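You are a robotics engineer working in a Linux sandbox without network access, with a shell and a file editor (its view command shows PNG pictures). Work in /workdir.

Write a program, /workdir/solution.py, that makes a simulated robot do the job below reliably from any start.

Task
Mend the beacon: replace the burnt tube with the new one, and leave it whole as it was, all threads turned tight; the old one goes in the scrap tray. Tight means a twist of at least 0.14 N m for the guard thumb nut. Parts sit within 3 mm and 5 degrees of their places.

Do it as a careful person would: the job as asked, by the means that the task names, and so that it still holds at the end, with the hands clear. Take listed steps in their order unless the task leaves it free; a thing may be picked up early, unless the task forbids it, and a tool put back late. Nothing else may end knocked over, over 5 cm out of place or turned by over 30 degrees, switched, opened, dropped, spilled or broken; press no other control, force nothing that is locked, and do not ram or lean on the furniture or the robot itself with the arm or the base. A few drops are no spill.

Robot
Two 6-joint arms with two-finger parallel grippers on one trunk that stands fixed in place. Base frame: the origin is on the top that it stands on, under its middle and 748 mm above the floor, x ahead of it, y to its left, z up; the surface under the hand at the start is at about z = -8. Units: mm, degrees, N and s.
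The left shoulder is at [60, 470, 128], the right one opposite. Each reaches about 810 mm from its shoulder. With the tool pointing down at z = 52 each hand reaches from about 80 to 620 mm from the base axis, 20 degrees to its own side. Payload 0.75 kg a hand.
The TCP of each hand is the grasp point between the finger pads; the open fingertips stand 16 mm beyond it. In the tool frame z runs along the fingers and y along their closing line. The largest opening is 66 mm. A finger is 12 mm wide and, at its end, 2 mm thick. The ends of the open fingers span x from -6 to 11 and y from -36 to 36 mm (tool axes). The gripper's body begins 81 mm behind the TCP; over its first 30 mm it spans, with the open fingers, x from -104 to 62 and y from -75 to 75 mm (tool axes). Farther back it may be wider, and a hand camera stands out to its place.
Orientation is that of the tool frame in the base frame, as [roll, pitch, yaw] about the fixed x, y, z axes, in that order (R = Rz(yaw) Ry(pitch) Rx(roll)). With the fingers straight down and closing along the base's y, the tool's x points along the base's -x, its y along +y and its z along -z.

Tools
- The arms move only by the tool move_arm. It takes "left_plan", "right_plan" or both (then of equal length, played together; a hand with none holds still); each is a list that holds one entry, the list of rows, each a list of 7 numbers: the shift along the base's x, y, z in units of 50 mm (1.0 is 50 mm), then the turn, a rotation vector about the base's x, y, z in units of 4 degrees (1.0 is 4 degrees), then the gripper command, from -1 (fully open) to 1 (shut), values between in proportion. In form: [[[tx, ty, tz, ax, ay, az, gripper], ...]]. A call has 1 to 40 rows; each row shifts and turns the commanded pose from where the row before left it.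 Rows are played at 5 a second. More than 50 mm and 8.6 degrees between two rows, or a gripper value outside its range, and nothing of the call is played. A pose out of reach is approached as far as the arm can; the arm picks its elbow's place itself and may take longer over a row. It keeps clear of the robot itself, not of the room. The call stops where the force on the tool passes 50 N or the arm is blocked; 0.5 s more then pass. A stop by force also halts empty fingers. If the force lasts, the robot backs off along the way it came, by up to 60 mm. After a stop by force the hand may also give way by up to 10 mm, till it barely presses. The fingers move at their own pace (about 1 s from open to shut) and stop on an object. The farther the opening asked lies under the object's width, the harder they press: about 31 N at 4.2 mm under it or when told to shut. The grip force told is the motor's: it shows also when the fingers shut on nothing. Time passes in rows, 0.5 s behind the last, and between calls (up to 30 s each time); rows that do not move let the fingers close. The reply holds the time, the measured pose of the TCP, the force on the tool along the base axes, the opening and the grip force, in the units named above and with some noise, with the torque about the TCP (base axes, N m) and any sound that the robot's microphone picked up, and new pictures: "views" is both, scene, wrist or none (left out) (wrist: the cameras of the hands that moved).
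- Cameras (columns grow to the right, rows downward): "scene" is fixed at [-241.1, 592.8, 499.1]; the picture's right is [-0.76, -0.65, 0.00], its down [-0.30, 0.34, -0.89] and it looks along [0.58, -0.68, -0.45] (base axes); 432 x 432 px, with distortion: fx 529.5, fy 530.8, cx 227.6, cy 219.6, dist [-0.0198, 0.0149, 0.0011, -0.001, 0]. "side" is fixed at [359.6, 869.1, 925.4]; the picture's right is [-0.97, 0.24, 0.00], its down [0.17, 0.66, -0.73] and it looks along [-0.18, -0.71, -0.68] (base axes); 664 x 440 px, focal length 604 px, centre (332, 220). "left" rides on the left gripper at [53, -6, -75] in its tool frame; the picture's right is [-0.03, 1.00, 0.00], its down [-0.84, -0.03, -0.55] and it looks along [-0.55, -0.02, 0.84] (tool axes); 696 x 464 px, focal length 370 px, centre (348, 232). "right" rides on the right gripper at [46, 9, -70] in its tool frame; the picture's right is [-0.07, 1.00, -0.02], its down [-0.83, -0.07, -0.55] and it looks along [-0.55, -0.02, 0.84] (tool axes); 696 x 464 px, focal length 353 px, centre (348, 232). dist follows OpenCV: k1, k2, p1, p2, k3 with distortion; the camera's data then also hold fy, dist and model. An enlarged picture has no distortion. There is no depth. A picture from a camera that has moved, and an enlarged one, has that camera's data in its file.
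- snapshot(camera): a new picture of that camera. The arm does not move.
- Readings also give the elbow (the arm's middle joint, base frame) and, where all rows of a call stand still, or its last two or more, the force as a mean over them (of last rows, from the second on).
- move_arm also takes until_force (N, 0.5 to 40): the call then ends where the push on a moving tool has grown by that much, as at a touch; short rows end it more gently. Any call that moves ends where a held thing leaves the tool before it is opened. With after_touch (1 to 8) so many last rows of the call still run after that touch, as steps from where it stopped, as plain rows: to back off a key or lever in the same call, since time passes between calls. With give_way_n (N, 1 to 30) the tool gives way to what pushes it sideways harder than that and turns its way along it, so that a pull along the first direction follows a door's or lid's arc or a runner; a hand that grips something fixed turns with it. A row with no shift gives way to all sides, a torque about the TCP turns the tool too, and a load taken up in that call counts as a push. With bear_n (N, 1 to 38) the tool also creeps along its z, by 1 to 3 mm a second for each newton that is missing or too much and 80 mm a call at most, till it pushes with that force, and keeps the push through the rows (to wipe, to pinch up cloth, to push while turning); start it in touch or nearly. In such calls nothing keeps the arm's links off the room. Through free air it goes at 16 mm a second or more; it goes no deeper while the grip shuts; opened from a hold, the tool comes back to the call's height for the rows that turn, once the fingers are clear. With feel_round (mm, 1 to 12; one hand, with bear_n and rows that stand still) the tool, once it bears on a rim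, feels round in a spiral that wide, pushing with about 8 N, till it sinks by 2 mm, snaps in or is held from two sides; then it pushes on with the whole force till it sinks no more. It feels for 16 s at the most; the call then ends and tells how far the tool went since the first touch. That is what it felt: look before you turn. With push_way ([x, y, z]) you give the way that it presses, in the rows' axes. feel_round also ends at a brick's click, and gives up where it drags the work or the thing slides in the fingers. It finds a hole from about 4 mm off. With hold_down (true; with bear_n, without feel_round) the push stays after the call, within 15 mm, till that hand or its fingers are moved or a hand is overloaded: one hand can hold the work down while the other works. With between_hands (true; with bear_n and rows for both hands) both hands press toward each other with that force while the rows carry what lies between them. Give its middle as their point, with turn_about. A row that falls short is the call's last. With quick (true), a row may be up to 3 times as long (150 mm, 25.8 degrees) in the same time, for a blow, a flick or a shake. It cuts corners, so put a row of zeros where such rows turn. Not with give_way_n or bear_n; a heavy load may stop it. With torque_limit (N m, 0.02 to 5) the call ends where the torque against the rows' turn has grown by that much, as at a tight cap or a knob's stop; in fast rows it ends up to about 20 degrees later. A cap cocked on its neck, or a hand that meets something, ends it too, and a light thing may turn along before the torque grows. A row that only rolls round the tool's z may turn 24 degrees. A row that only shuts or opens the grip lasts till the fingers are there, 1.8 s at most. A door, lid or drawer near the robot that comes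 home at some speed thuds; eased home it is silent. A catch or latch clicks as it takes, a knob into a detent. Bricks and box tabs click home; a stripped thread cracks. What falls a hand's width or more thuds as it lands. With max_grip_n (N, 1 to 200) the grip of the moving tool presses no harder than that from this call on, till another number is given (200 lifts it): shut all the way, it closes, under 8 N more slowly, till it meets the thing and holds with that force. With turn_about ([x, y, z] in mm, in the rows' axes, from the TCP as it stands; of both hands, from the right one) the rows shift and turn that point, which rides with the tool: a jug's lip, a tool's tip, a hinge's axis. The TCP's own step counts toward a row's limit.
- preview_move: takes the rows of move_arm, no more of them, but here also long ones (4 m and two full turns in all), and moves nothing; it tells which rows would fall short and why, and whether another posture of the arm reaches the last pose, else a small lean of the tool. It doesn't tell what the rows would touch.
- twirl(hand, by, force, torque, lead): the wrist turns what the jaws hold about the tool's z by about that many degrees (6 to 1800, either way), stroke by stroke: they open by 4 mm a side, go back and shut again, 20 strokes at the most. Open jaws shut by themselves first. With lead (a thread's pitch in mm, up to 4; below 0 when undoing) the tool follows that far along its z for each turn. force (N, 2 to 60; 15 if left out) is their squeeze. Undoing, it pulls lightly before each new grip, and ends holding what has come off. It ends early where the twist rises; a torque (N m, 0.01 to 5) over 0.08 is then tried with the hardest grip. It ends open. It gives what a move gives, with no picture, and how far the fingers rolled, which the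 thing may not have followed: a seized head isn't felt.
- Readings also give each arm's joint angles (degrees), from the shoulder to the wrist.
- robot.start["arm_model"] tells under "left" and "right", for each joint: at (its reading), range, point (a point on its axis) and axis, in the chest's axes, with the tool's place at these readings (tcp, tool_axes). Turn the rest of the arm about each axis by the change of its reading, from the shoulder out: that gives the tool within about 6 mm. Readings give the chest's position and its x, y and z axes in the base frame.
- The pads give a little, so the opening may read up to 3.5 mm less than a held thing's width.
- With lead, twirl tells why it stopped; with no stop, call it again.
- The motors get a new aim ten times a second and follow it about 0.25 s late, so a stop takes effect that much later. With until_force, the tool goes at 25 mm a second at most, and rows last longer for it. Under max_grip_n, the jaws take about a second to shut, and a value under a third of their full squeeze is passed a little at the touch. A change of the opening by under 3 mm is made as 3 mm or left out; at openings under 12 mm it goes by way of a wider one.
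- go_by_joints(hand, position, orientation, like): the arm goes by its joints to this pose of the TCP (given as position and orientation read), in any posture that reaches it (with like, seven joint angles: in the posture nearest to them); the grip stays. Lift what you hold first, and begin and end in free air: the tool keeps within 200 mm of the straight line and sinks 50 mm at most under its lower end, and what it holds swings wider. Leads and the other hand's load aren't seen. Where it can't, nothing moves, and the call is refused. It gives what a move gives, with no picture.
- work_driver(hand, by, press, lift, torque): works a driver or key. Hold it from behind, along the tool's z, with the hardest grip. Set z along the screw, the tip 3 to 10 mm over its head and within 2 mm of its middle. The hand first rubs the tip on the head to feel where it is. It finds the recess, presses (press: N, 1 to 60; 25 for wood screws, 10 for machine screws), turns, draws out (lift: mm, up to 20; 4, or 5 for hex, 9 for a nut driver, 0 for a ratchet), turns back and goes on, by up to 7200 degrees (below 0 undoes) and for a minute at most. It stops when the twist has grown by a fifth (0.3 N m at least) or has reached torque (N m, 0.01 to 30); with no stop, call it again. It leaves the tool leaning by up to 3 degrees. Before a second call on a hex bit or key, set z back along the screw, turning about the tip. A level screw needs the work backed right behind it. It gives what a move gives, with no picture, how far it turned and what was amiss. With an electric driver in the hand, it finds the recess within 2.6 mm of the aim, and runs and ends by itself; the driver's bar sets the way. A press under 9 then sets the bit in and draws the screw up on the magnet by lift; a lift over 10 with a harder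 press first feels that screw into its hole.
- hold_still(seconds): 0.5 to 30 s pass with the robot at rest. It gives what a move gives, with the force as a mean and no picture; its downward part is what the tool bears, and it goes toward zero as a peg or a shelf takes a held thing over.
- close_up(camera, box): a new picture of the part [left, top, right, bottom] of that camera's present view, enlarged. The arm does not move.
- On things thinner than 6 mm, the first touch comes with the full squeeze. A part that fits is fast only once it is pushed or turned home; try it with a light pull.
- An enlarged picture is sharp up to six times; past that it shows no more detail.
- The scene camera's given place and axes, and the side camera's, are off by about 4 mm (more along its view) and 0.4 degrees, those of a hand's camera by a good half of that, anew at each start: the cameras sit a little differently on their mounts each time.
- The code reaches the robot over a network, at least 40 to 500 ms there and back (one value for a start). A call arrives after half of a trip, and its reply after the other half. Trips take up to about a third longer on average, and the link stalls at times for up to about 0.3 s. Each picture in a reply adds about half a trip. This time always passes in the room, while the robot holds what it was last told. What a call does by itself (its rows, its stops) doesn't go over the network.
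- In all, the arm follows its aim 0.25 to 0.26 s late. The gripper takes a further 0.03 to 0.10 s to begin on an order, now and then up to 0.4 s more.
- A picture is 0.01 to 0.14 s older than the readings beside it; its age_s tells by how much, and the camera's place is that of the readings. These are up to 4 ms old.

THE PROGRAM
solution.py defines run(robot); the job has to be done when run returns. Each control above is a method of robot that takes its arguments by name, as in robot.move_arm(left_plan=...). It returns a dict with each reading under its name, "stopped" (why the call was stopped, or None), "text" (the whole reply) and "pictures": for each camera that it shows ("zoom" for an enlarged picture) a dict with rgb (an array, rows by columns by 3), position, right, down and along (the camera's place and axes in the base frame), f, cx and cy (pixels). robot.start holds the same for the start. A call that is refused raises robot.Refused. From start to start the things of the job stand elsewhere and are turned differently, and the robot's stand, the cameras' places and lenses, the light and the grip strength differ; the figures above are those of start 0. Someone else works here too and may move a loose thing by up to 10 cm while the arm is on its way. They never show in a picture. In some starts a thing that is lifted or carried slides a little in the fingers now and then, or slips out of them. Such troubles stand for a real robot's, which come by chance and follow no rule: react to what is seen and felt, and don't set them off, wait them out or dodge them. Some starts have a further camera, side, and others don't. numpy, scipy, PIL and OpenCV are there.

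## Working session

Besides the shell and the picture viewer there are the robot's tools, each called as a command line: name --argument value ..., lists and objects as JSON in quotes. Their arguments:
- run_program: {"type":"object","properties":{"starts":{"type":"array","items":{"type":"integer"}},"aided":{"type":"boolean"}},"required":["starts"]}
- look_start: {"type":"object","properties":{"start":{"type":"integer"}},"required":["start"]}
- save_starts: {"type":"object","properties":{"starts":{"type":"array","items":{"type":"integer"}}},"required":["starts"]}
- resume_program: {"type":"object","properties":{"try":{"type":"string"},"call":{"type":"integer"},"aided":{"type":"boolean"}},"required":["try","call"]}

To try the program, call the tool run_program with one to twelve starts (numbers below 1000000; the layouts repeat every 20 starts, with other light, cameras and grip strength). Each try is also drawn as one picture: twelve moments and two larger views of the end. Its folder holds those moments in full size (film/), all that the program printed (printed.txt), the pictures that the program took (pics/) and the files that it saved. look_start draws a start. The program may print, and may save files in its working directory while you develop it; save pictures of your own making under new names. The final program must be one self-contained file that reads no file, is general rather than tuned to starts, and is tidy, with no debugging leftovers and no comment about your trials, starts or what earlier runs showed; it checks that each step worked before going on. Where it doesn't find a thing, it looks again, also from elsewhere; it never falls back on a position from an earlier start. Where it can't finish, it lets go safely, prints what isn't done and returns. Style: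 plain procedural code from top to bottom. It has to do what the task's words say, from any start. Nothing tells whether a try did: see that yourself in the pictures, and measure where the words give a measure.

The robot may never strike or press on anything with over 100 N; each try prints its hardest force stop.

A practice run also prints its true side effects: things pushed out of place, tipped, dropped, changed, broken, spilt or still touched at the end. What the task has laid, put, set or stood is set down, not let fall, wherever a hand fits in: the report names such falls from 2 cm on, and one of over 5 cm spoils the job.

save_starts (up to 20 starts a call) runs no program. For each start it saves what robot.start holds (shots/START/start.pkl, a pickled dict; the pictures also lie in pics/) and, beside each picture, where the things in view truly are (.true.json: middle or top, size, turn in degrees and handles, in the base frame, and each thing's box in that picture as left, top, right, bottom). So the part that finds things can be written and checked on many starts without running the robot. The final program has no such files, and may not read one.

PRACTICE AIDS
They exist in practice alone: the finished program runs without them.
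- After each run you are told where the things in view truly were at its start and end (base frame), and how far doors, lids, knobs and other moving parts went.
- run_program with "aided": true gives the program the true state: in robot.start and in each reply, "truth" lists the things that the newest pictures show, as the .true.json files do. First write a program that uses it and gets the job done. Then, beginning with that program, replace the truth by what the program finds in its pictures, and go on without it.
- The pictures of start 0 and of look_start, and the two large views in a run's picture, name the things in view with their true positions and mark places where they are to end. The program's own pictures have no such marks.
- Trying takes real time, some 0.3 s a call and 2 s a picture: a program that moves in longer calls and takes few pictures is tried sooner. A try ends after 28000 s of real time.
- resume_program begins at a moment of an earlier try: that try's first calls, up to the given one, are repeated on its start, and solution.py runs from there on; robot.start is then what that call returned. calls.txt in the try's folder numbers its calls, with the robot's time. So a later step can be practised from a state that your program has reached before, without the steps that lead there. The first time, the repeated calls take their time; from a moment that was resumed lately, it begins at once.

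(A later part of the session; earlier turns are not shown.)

```bash
cd /workdir && cat src/p1* src/p2* src/p3* src/p4*
```

```text
"""Mend the beacon: take it apart, change the tube and put it together again.

Lengths are in mm, angles in degrees. A pose is a point p and a rotation R.
Things are measured by fitting their outlines to the hand cameras' pictures.
"""
import cv2
import numpy as np
from scipy import ndimage
from scipy.spatial import ConvexHull
from scipy.spatial.transform import Rotation

S = {}  # what is known: readings, calibration, where the things are
HANDS = ("left", "right")
UP = np.array([0.0, 0.0, 1.0])


class Slipped(Exception):
    """A part is not between the fingers any more."""


# ---------------------------------------------------------------- geometry

def norm(v):
    return np.linalg.norm(v, axis=-1)


def unit(v):
    return v / np.maximum(1e-9, norm(v))[..., None]


def turn(vector):
    return cv2.Rodrigues(np.radians(np.array(vector, float)))[0]


def turn_vector(R):
    return Rotation.from_matrix(R).as_rotvec(degrees=True)


def yawed(angle):
    return turn(UP * angle)


def heading(v):
    return np.degrees(np.arctan2(v[1], v[0]))


def tilt(R):
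    return np.degrees(np.arccos(np.clip(R[2, 2], -1, 1)))


def wrap(angle):
    return (angle + 180) % 360 - 180


def leaning(angle, towards):
    """The turn that tips an upright thing's top towards a heading."""
    return turn(yawed(towards)[:, 1] * angle)


def down(yaw, lean=0):
    """Fingers down, the camera towards yaw, the hand leaning to the camera's side."""
    return yawed(yaw) @ turn([0, lean, 0]) @ np.diag([1.0, -1.0, -1.0])


# -------------------------------------------------------------------- arms

SHOULDER = {"left": np.array([60.0, 470, 128]), "right": np.array([60.0, -470, 128])}
UPPER_ARM, FOREARM, WRIST_TO_TCP = 305.9, 300.0, 199.75
JOINT_LOW = {"left": [-150, -20, 26, -130, 20, -167],
             "right": [-150, -3, 26, -130, 20, -167]}  # a wall stands behind the right arm
JOINT_HIGH = [150, 77, 158, 130, 120, 167]
PLAY = np.outer([-1, 1], [0.25, 0.55, 0.38, 0.12, 0.12, 0.25])  # leads that overcome friction
SAG = np.array([0, 2.2, 1.7, 1.7, 1.7, 0]) / 1000  # degrees per mm of lever
STIFFNESS = np.array([1.4, 3.9, 3.8, 0.87, 1.5, 0.45])  # N m per degree
DROOP = np.array([0, 0, 0, 0.55, 0.2, 0])
TIP = np.array([3.3, 0, 16])  # midway between the fingertips, tool frame


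def chain(hand, q):
    """The tool's pose at the joint angles q, with each joint's axis and pivot."""
    waist = yawed(q[0])
    upper = waist @ turn([0, q[1], 0])
    fore = upper @ turn([0, q[2], 0])
    rolled = fore @ yawed(q[3])
    R = rolled @ turn([0, q[4], 0]) @ yawed(q[5])
    elbow = SHOULDER[hand] + upper[:, 2] * UPPER_ARM
    wrist = elbow + fore[:, 2] * FOREARM
    axes = np.array([UP, waist[:, 1], waist[:, 1], fore[:, 2], rolled[:, 1], R[:, 2]])
    pivots = np.array([SHOULDER[hand], SHOULDER[hand], elbow, wrist, wrist, wrist])
    return wrist + R[:, 2] * WRIST_TO_TCP, R, axes, pivots


def solve(hand, p, R):
    """The joint angles that give a pose."""
    w = p - R[:, 2] * WRIST_TO_TCP - SHOULDER[hand]
    cosine = (w @ w - UPPER_ARM ** 2 - FOREARM ** 2) / (2 * UPPER_ARM * FOREARM)
    bend = np.arccos(np.clip(cosine, -1, 1))
    lift = heading([w[2], norm(w[:2])]) - heading(
        [UPPER_ARM + FOREARM * np.cos(bend), FOREARM * np.sin(bend)])
    M = (yawed(heading(w)) @ turn([0, lift + np.degrees(bend), 0])).T @ R
    return np.array([heading(w), lift, np.degrees(bend), heading(M[:, 2]), tilt(M),
                     heading([-M[2, 0], M[2, 1]])])


def read_pose(hand):
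    R = Rotation.from_euler("xyz", S["now"][hand + "_orientation"], degrees=True)
    return np.array(S["now"][hand + "_position"], float), R.as_matrix()


def droop(hand, q):
    """How far the hand's weight bends the wrist beyond what its motors read."""
    _, R, axes, _ = chain(hand, q)
    return DROOP * (axes[:, 1] * R[0, 2] - axes[:, 0] * R[1, 2])


def sag(hand, q):
    """How far the motors have to aim beyond q to bear the arm's weight."""
    p, _, axes, pivots = chain(hand, q)
    return SAG * np.cross(axes, p - pivots)[:, 2]


def corrected(hand, read, errors):
    """The true pose for a read one.

    errors: six joint offsets, the arm's shift, the camera's shift and its turn.
    """
    q = solve(hand, *read)
    p, R = chain(hand, q + errors[:6] + droop(hand, q))[:2]
    return p + errors[6:9], R


def pose(hand):
    return corrected(hand, read_pose(hand), S["errors"][hand])


def joints(hand):
    return solve(hand, *read_pose(hand))


def joints_for(hand, p, R):
    errors = S["errors"][hand]
    q = solve(hand, p - errors[6:9], R) - errors[:6]
    return q - droop(hand, q)


def overreach(hand, p, R):
    """The vector by which a pose is too far from the shoulder."""
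    wrist = p - R[:, 2] * WRIST_TO_TCP - SHOULDER[hand]
    return unit(wrist) * max(0, norm(wrist) - 597)


def strain(hand, p, R):
    """How far a pose lies outside the arm's easy reach; 0 inside it."""
    q = joints_for(hand, p, R)
    arm = np.linspace(SHOULDER[hand], p - R[:, 2] * WRIST_TO_TCP, 25)
    by_mast = max(0, 78 - norm(arm[:, :2] - [-10, 0]).min())
    return abs(q - np.clip(q, JOINT_LOW[hand], JOINT_HIGH)).sum() + norm(overreach(hand, p, R)) + by_mast


def opening(hand):
    return S["now"][hand + "_width"]


def call(control, **arguments):
    reply = getattr(S["robot"], control)(**arguments)
    S["now"] = {**S["now"], **reply}
    S["heard"] += str(reply.get("heard", ""))
    return reply


def row(hand, shift=(0, 0, 0), rotation=(0, 0, 0), width=None):
    width = S["width"][hand] if width is None else width
    return np.r_[np.divide(shift, 50), np.divide(rotation, 4), np.clip(1 - width / 33, -1, 1)].tolist()


def lead_of(hand):
    """How far each motor aims beyond what bears the arm's weight."""
    q = joints(hand)
    return wrap(solve(hand, *S["aim"][hand]) - q - sag(hand, q))


def aim_with(hand, lead):
    q = joints(hand)
    return chain(hand, q + sag(hand, q) + lead)[:2]


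def mend_aim(hand, lead):
    """With nothing in the way a motor leads by no more than its friction; the rest is an error of tracking."""
    bounds = S["play"][hand]
    drift = bounds.mean(0) - np.clip(bounds.mean(0), -0.25, 0.25)
    S["aim"][hand], S["play"][hand] = aim_with(hand, np.clip(lead, *bounds) - drift), bounds - drift


def play(hand, rows, **options):
    """Play rows and keep track of the motors' aim; tell why the rows were stopped, if they were."""
    for i in range(0, len(rows), 40):
        reply = call("move_arm", **{hand + "_plan": [rows[i:i + 40]]}, **options)
        p, R = S["aim"][hand]
        for played in np.array(rows[i:i + 40]):
            p, R = p + 50 * played[:3], turn(4 * played[3:6]) @ R
        stopped = reply["stopped"] or "out of reach" * ("out of reach" in reply["text"])
        S["aim"][hand] = p, R
        if stopped:  # the motors now aim at where the arm is
            mend_aim(hand, S["play"][hand].mean(0))
        watch_hold(hand)
        if stopped:
            return stopped
    return ""


def collided(stopped):
    return bool(stopped) and "left the tool" not in stopped and "out of reach" not in stopped


def grip(hand, width, force=200):
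    S["width"][hand] = min(width, 66)
    play(hand, [row(hand)] * 2, max_grip_n=force)


def plan_rows(hand, goal, step, push=0):
    """Rows that lead straight to the joint angles goal, and the lead against friction at their end.

    push: how much farther the motors are to aim in order to bear on something.
    """
    start, bounds = joints(hand), S["play"][hand]
    first, last = chain(hand, start)[0], chain(hand, goal)[0]
    excess = lead_of(hand)
    pushed = excess - np.clip(excess, *bounds)
    span = max(norm(last - first), norm(chain(hand, goal + push)[0] - chain(hand, start + pushed)[0]))
    count = int(span / step) + 1
    while True:
        rows, (p, R), q, lead = [], S["aim"][hand], start, excess - pushed
        for share in np.arange(1, count + 1) / count:
            next_q = solve(hand, first + (last - first) * share, chain(hand, start + (goal - start) * share)[1])
            q, lead = next_q, np.clip(lead + 12 * (wrap(next_q - q) + push), *bounds)
            aim = chain(hand, q + sag(hand, q) + lead + pushed + (push - pushed) * share)
            rows.append(row(hand, aim[0] - p, turn_vector(aim[1] @ R.T)))
            p, R = aim[:2]
        sizes = np.maximum(norm(np.array(rows)[:, :3]) / 0.98, norm(np.array(rows)[:, 3:6]) / 2.1)
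        if sizes.max() < 1 or count > 200:
            return rows + [row(hand)] * int(sizes[-1] > 0.3), lead
        count = max(count + 1, int(count * np.median(sizes)))


def move(hand, p, R, step=30):
    """One straight move; how it falls short teaches the friction in each joint."""
    goal = joints_for(hand, p - overreach(hand, p, R), R)
    rows, lead = plan_rows(hand, goal, step)
    stopped = play(hand, rows)
    if not stopped:
        used = S["play"][hand] == lead
        learnt = S["play"][hand] + (used + 0.4 * used[::-1]) * wrap(goal - joints(hand))
        low, high = np.clip(learnt, PLAY - PLAY[1] - 0.5, PLAY + PLAY[1] + 0.5)
        S["play"][hand] = np.array([np.minimum(low, high - 0.05), np.maximum(high, low + 0.05)])
    return stopped


def working_point(hand):
    """The point of the tool frame that has to be exact: the fingertips or the foot of their load."""
    return S["held"][hand]["p"] if hand in S["held"] else TIP


def miss(hand, p, R):
    at, now_R = pose(hand)
    return at - p + (now_R - R) @ working_point(hand)


def by_wrist(hand, p, R, most=2, way=UP):
    """The pose, tipped a little so that the wrist alone makes up for a small sideways miss."""
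    (at, now_R), point, wrist = pose(hand), working_point(hand), -UP * WRIST_TO_TCP
    aside = at - p + (now_R - R) @ wrist
    aside -= way * (aside @ way)
    lever = R @ (wrist - point)
    tipped = turn(np.degrees(np.cross(lever, aside * (norm(aside) < most))) / (lever @ lever)) @ R
    return p + (R - tipped) @ point, tipped


def settle(hand, p, R, within=0.6, tries=6):
    """Move until the hand rests sideways within a tolerance of a pose."""
    for _ in range(tries):
        off = miss(hand, p, R)
        level = abs(off[2]) < max(1.5, 2.5 * within)
        if level and norm(off[:2]) < within and norm(turn_vector(R @ pose(hand)[1].T)) < 1.2:
            return
        move(hand, *by_wrist(hand, p + UP * off[2] * level, R))


def lower(hand, p, R, step=5, way=-UP):
    """Creep along a line to p. Tell how far short the hand stayed on meeting something."""
    short, stalls, free = -miss(hand, p, R) @ way, 0, S["play"][hand]
    while short > 0.6 and stalls < 2:
        stride = min(step, short)
        stopped = move(hand, *by_wrist(hand, p - way * (short - stride), R, 5, way))
        left = -miss(hand, p, R) @ way
        stalls = 2 if collided(stopped) else stalls + 1 if short - left < 0.25 * stride else 0
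        if short - left > 0.8 * stride:
            free = S["play"][hand]
< truncated lines 327-612 >
...teps = np.arange(-reach - 1.5, reach + 1.6, 0.5)
    across = pixels[:, None] + steps[:, None] * normals[:, None]
    along = (normals[:, ::-1] * [1.5, -1.5])[:, None]
    profile = sum(sample(view["image"], across + k * along) for k in (-1, 0, 1)) / 3
    change = profile[:, 2:] - profile[:, :-2]
    slope, steps = norm(change), steps[2:-2]
    before, here, after = slope[:, :-2], slope[:, 1:-1], slope[:, 2:]
    peak = (here >= before) & (here > after) & (change[:, 1:-1].sum(-1) * E[:, 6:] <= 0)
    merit = peak * np.sqrt(np.clip(here - 3, 0, 40)) * np.exp(-(steps / reach) ** 2)
    best = np.arange(len(E)), merit.argmax(1)
    found = merit[best] > 0
    finer = 0.25 * (before - after)[best] / np.minimum((before - 2 * here + after)[best], -1e-6)
    weights = np.clip((here[best] - 3) / 6, 0, 1) * found
    return E[:, :3], pixels, normals, steps[best[1]] + finer * found, weights


def robust_step(J, misses, weights, spread, x, sigma):
    """A least-squares step that discounts stray edges and keeps x within about sigma."""
    step = np.zeros(len(x))
    for _ in range(4):
        w = 0.3 * weights / (spread + (misses - J @ step) ** 2 / spread) ** 2
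        step = np.linalg.solve(J.T @ (J * w[:, None]) + np.diag(1 / sigma ** 2),
                               J.T @ (w * misses) - x / sigma ** 2)
    return step


def moved(t, x):
    return dict(t, p=t["p"] + x[:3], R=turn(x[3:6]) @ t["R"])


def fit(views, t, sigma, others=(), reaches=(6, 4, 3, 2, 2)):
    """Shift and turn a thing, by about sigma, onto its edges. "match" is the share found."""
    sigma, x = np.maximum(sigma, 1e-3), np.zeros(6)
    for reach in reaches:
        now, rows = moved(t, x), []
        for view in views:
            E = edges(view, now, [*others, view["fingers"]])
            points, _, normals, misses, weights = match_edges(view, E, reach)
            seen = (points - view["C"]) @ view["R"]
            slope = np.c_[normals, -(normals * seen[:, :2]).sum(1) / seen[:, 2]]
            slope = slope * view["f"] / seen[:, 2:] @ view["R"].T
            rows.append(np.c_[slope, np.radians(np.cross(points - now["p"], slope)), misses, weights])
        rows = np.vstack(rows)
        J, misses, weights = rows[:, :6], rows[:, 6], rows[:, 7]
        step = robust_step(J, misses, weights, reach / 2, x, sigma)
        x += step
    return dict(moved(t, x), match=weights @ (abs(misses - J @ step) < 1) / max(len(rows), 40))


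def best_match(things):
    return max(filter(None, things), default=None, key=lambda t: t["match"])


def edge_field(view):
    """The direction of the edges round each pixel, as a doubled angle."""
    if "field" not in view:
        gx, gy = cv2.Sobel(view["image"], -1, 1, 0) / 8, cv2.Sobel(view["image"], -1, 0, 1) / 8
        xx, xy, yy = (gx * gx).sum(2), (gx * gy).sum(2), (gy * gy).sum(2)
        field = np.dstack([xx - yy, 2 * xy]) / (xx + yy + 30)[..., None]
        view["field"] = cv2.GaussianBlur(field, (0, 0), 1.5)
    return view["field"]


def search(view, guesses, span, sigma, others=(), tries=4):
    """Slide each guess over a span in x, y and z, and fit the likeliest places."""
    step = 3 * norm(guesses[0]["p"] - view["C"]) / view["f"]
    ticks = [np.arange(-int(s / step), int(s / step) + 1) * step for s in span]
    shifts = np.stack(np.meshgrid(*ticks), -1).reshape(-1, 3)
    likely = []
    for t in guesses:
        E = edges(view, t, others)
        E = E[::max(1, len(E) // 90)]
        nx, ny = edge_pixels(view, E)[1].T
        pixels = project(view, E[:, :3] + shifts[:, None])
        agreement = (sample(edge_field(view), pixels) * np.c_[nx * nx - ny * ny, 2 * nx * ny]).sum(-1)
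        score = (agreement * in_view(view, pixels)).sum(1) / max(len(E), 1)
        for _ in range(tries):
            best = shifts[score.argmax()]
            likely.append((score.max(), dict(t, p=t["p"] + best)))
            score[norm(shifts - best) < 2.5 * step] = -1
    likely.sort(key=lambda pair: -pair[0])
    return best_match(fit([view], t, sigma, others) for _, t in likely[:tries])


def spun(t, angles):
    return [dict(t, R=yawed(angle) @ t["R"]) for angle in angles]


def raised(t, by):
    return dict(t, p=t["p"] + UP * by)


# --------------------------------------------------- the table and its map

CELL = 5
GRID = np.stack(np.meshgrid(np.arange(-200, 700, CELL), np.arange(-650, 700, CELL), 0.0,
                            indexing="ij"), -1)[:, :, 0]
HOME = {"left": np.array([330.0, 380, 330]), "right": np.array([310.0, -330, 330])}


def table_height():
    return S["level"] - BASE_HEIGHT * S["size"]


def cells(points):
    index = np.round((points[..., :2] - GRID[0, 0, :2]) / CELL).astype(int)
    return np.clip(index, 0, np.array(GRID.shape[:2]) - 1)


def body(t):
    return to_world(t, np.vstack([s["points"] for s in t["shape"][0]]))


def footprint(points):
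    """The cells under a convex body."""
    rim = cv2.convexHull(cells(points)[:, ::-1].astype(np.int32))
    return cv2.fillConvexPoly(np.zeros(GRID.shape[:2], np.uint8), rim, 1) > 0


def distance_from(mask):
    return ndimage.distance_transform_edt(~mask) * CELL


def carve(views):
    """Map the heights of all that is not known by name: what hides the bare table is solid."""
    heights = np.full(GRID.shape[:2], 300.0)
    paper = np.zeros(GRID.shape[:2])
    for view in views:
        for z in range(288, -1, -12):
            pixels = project(view, GRID + UP * (table_height() + z))
            empty = in_view(view, pixels) & (sample(bare_table(view), pixels) > 0.9)
            heights[empty] = np.minimum(heights[empty], z)
        vote = (view["image"].mean(-1) > 60) * np.where(plain(view), 1, -1)
        paper += in_view(view, pixels) * sample(vote.astype(np.float32), pixels)
    depth = np.zeros(GRID.shape[1])
    for i in range(cells(np.array([150, 0]))[0], len(GRID)):  # the leaflet leans back from its foot
        depth = (depth + CELL) * (heights[i] > 0)
        heights[i] = np.minimum(heights[i], np.where(paper[i] > 0, 20, 140) + 1.6 * depth)
    heights = ndimage.median_filter(heights, 3)
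    heights[(GRID[..., 0] < 30) & (abs(GRID[..., 1]) < 350)] = 0  # open air behind the table
    for t in S["things"].values():
        heights[distance_from(footprint(body(t))) < 18] = 0
    S["fixed"] = heights


def height_map(but=()):
    """How high things stand over the table, leaving out those named."""
    heights = S["fixed"].copy()
    x, y = GRID[..., 0], GRID[..., 1]
    heights[np.hypot(x, y) < 60] = 110  # the mast's foot
    heights[(x < 25) & (abs(y) < 30)] = 600  # and its pole
    for name, t in S["things"].items():
        for s in t["shape"][0] if name not in but else ():
            points = to_world(t, s["points"])
            under = footprint(points)
            heights[under] = np.maximum(heights[under], points[:, 2].max() - table_height())
    return heights


def hand_points(p, R, width):
    """Points all over the hand, but for its fingertips."""
    tip, middle, root = finger_sections(width)
    finger = np.vstack([*np.linspace(tip, middle, 7)[1:], root])
    return p + np.vstack([finger, finger * [1, -1, 1], HAND_POINTS]) @ R.T


def crowding(heights, p, R, width):
    """0 where the hand has room to spare, growing as it comes near things or into them."""
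    points = hand_points(p, R, width)
    total = 0
    for spread, weight in ((0, 1), (8, 0.3), (18, 0.05)):
        near = (points + hoop(spread, 0, count=6)[:, None]).reshape(-1, 3)
        depth = heights[tuple(cells(near).T)] + table_height() + 5 - near[:, 2]
        total += weight * np.clip(depth.max(), 0, 20)
    return total


def hardship(hand, heights, p, R, width=66):
    return strain(hand, p, R) + crowding(heights, p, R, width)


def facing(target, R, distance):
    """Where the TCP has to be for its camera to show a target clear of the fingers."""
    return target - R @ (CAMERA + distance * np.array([-0.36, 0, 0.93]))


def survey(shift=0):
    """Look over the whole table from above with both hands."""
    for hand in HANDS:
        p, R = pose(hand)
        move(hand, [p[0] - 20, p[1], 330], R)
    views = []
    for hand, side in zip(HANDS, (1, -1)):
        for x, y, lean in ((320, 200, 10), (210, 110, 10), (90, 100, 0), (90, 170, 22), (220, 240, 15)):
            move(hand, [x, side * (y + shift), 330], down(180, -lean), 45)
            views.append(look(hand))
        move(hand, HOME[hand], down(180), 45)
        views.append(look(hand))
        seen = np.vstack([hues(v)[v["image"].mean(-1) > 60] for v in views if v["hand"] == hand])
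        counts = ndimage.gaussian_filter(np.histogram2d(*seen.T, 100, [[-1, 1], [-1, 1]])[0], 1)
        common = np.argwhere((counts == ndimage.maximum_filter(counts, 7)) & (counts > 0.2 * counts.max()))
        S["table hue"][hand] = min(common, key=sum) / 50 - 0.99  # the bluest common colour
    return views


# ------------------------------------------------------------- calibration

def whole_beacon(p, R):
    return dict(thing("base", p, R), shape=assembly(S["fitted"]))


def sight_beacon(views):
    """Find the whole beacon by its amber dome; give the views that agree on it, each with its fit."""
    found = []
    for view in views:
        hue = hues(view)
        amber = ndimage.binary_closing((hue[..., 0] > 0.3) & (hue[..., 1] > 0.7), iterations=4)
        for blob in blobs(amber, 400)[:3]:
            guess = whole_beacon(at_height(view, blob.mean(0), 75) - UP * 45, np.eye(3))
            t = search(view, spun(guess, range(-180, 0, 9)), [20, 20, 0], [9, 9, 15, 3, 3, 5],
                       [view["fingers"]])
            if t["match"] > 0.5 and shown(view, t) > 0.4:
                found.append((view, t))
    if not found:
        return []
    best = max(found, key=lambda pair: pair[1]["match"] * shown(*pair))[1]
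    found = [(view, t if t["R"][:, 0] @ best["R"][:, 0] > 0 else dict(t, R=t["R"] @ yawed(180)))
             for view, t in found]
    return [(view, t) for view, t in found
            if norm(t["p"] - best["p"]) < 90 and t["R"][:, 0] @ best["R"][:, 0] > 0.97]


def calibrate(sightings):
    """Find both arms' errors, and the beacon's place and size, from views of it and of the fingers."""
    def unpack(x):
        base = dict(whole_beacon(x[30:33], yawed(x[33])), size=1 + x[34])
        return dict(left=x[:15], right=x[15:30]), base

    def misses(x, pairs):
        errors, base = unpack(x)
        result = []
        for view, on_base, points, targets, normals, _ in pairs:
            aim_camera(view, errors[view["hand"]])
            pixels = project(view, to_world(base if on_base else view["fingers"], points))
            result.append(((targets - pixels) * normals).sum(1))
        return np.concatenate(result)

    arm_sigma = [1.5, 1.5, 1.5, 3, 3, 3, 1, 1, 1, 2.2, 2.2, 2.2, 0.2, 0.2, 0.2]
    sigma = np.array(arm_sigma * 2 + [1e4, 1e4, 1e4, 1e4, 0.03])
    x = np.r_[np.zeros(30), sightings[-1][1]["p"], heading(sightings[-1][1]["R"][:, 0]), 0]
    fits = [(view, True, dict(t)) for view, t in sightings]
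    for view in S["finger views"]:
        fits.append((view, False, fit([dict(view, fingers=NOTHING)], view["fingers"], [3, 3, 3, 0, 0, 0],
                                      reaches=(14, 10, 6, 4, 3, 2))))
    for reach, spreads in ((3, (50, 10, 3, 1)), (3, (1, 1)), (2, (0.7, 0.7))):
        pairs = []
        for view, on_base, t in fits:
            E = edges(view, t, [view["fingers"]] * on_base)
            points, pixels, normals, way, weights = match_edges(view, E, reach)
            pairs.append((view, on_base, to_local(t, points), pixels + normals * way[:, None], normals, weights))
        weights = np.concatenate([pair[-1] for pair in pairs])
        for spread in spreads:
            now = misses(x, pairs)
            J = np.array([now - misses(x + nudge, pairs) for nudge in np.eye(len(x)) / 1000]).T * 1000
            x += robust_step(J, now, weights * max(spread, 1) ** 2, spread, x, sigma)
        left = misses(x, pairs)
        errors, base = unpack(x)
        fits = [(view, on_base, base if on_base else view["fingers"]) for view, on_base, _ in fits]
    S.update(errors=errors, size=base["size"], base=base, level=base["p"][2])
    S["things"]["base"] = base
    return np.mean(abs(left[weights > 0]) < 1)


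def close_sightings(hand, count):
    """See the beacon from near by, in postures as unlike one another as there is room for."""
    heights, target = height_map(), S["base"]["p"] + UP * 20
    home = heading(SHOULDER[hand] - target)
    turns = [leaning(lean, home + side) @ down(yaw) for lean in (0, 15, 30, 45)
             for side in (-60, -30, 0, 30, 60) for yaw in home + np.arange(-100, 101, 25)]
    poses = [(facing(target, R, distance), R) for R in turns for distance in (215, 270)]
    poses = [(p, R) for p, R in poses if p[2] > target[2] + 125 and hardship(hand, heights, p, R) == 0]
    postures = np.array([joints_for(hand, *pair) for pair in poses]).reshape(-1, 6) * [1, 2, 2, 1.5, 1.5, 0.6]
    chosen = [postures[:, 1].argmax()] if poses else []
    while 0 < len(chosen) < count:
        chosen.append(norm(postures[:, None] - postures[chosen]).min(1).argmax())
    sightings = []
    for i in sorted(set(chosen), key=lambda i: postures[i, 5]):
        if not sightings:
            move(hand, (poses[i][0] + HOME[hand] * [1, 1, 1.3]) / 2, down(180), 45)
        move(hand, *poses[i], 40)
        view = look(hand)
        t = search(view, [S["base"]], [20, 20, 0], [9, 9, 9, 3, 3, 3], [view["fingers"]])
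        sightings.append((view, t))
    move(hand, (pose(hand)[0] + HOME[hand] * [1, 1, 1.3]) / 2, down(180), 45)
    move(hand, HOME[hand], down(180), 45)
    return [(view, t) for view, t in sightings if t["match"] > 0.45]


def take_bearings():
    """Survey the table, calibrate the arms on the beacon and give the views."""
    views = survey()
    sightings = sight_beacon(views)
    if not sightings:
        views += survey(60)
        sightings = sight_beacon(views)
    if not sightings:
        raise RuntimeError("the beacon was not found")
    S["finger views"] = views[2::3]
    calibrate(sightings)
    carve([aim_camera(view, S["errors"][view["hand"]]) for view in views])
    sightings = [(view, S["base"]) for view, _ in sightings]
    S["main"] = min(HANDS, key=lambda hand: norm(SHOULDER[hand] - S["base"]["p"]))
    for hand in HANDS:
        closer = close_sightings(hand, 6 if hand == S["main"] else 4)
        sightings += closer
        views += [view for view, _ in closer]
    if calibrate(sightings) < 0.6:
        raise RuntimeError("the views of the beacon do not agree")
    arrow = [sum(sample(view["image"], project(view, to_world(S["base"], [0, y, 0]))).sum()
                 for view, _ in sightings) for y in (-43.5, 43.5)]
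    if arrow[1] > arrow[0]:  # the base's -y is the side with the white arrow
        S["base"]["R"] = S["base"]["R"] @ yawed(180)
    return [aim_camera(view, S["errors"][view["hand"]]) for view in views]
```

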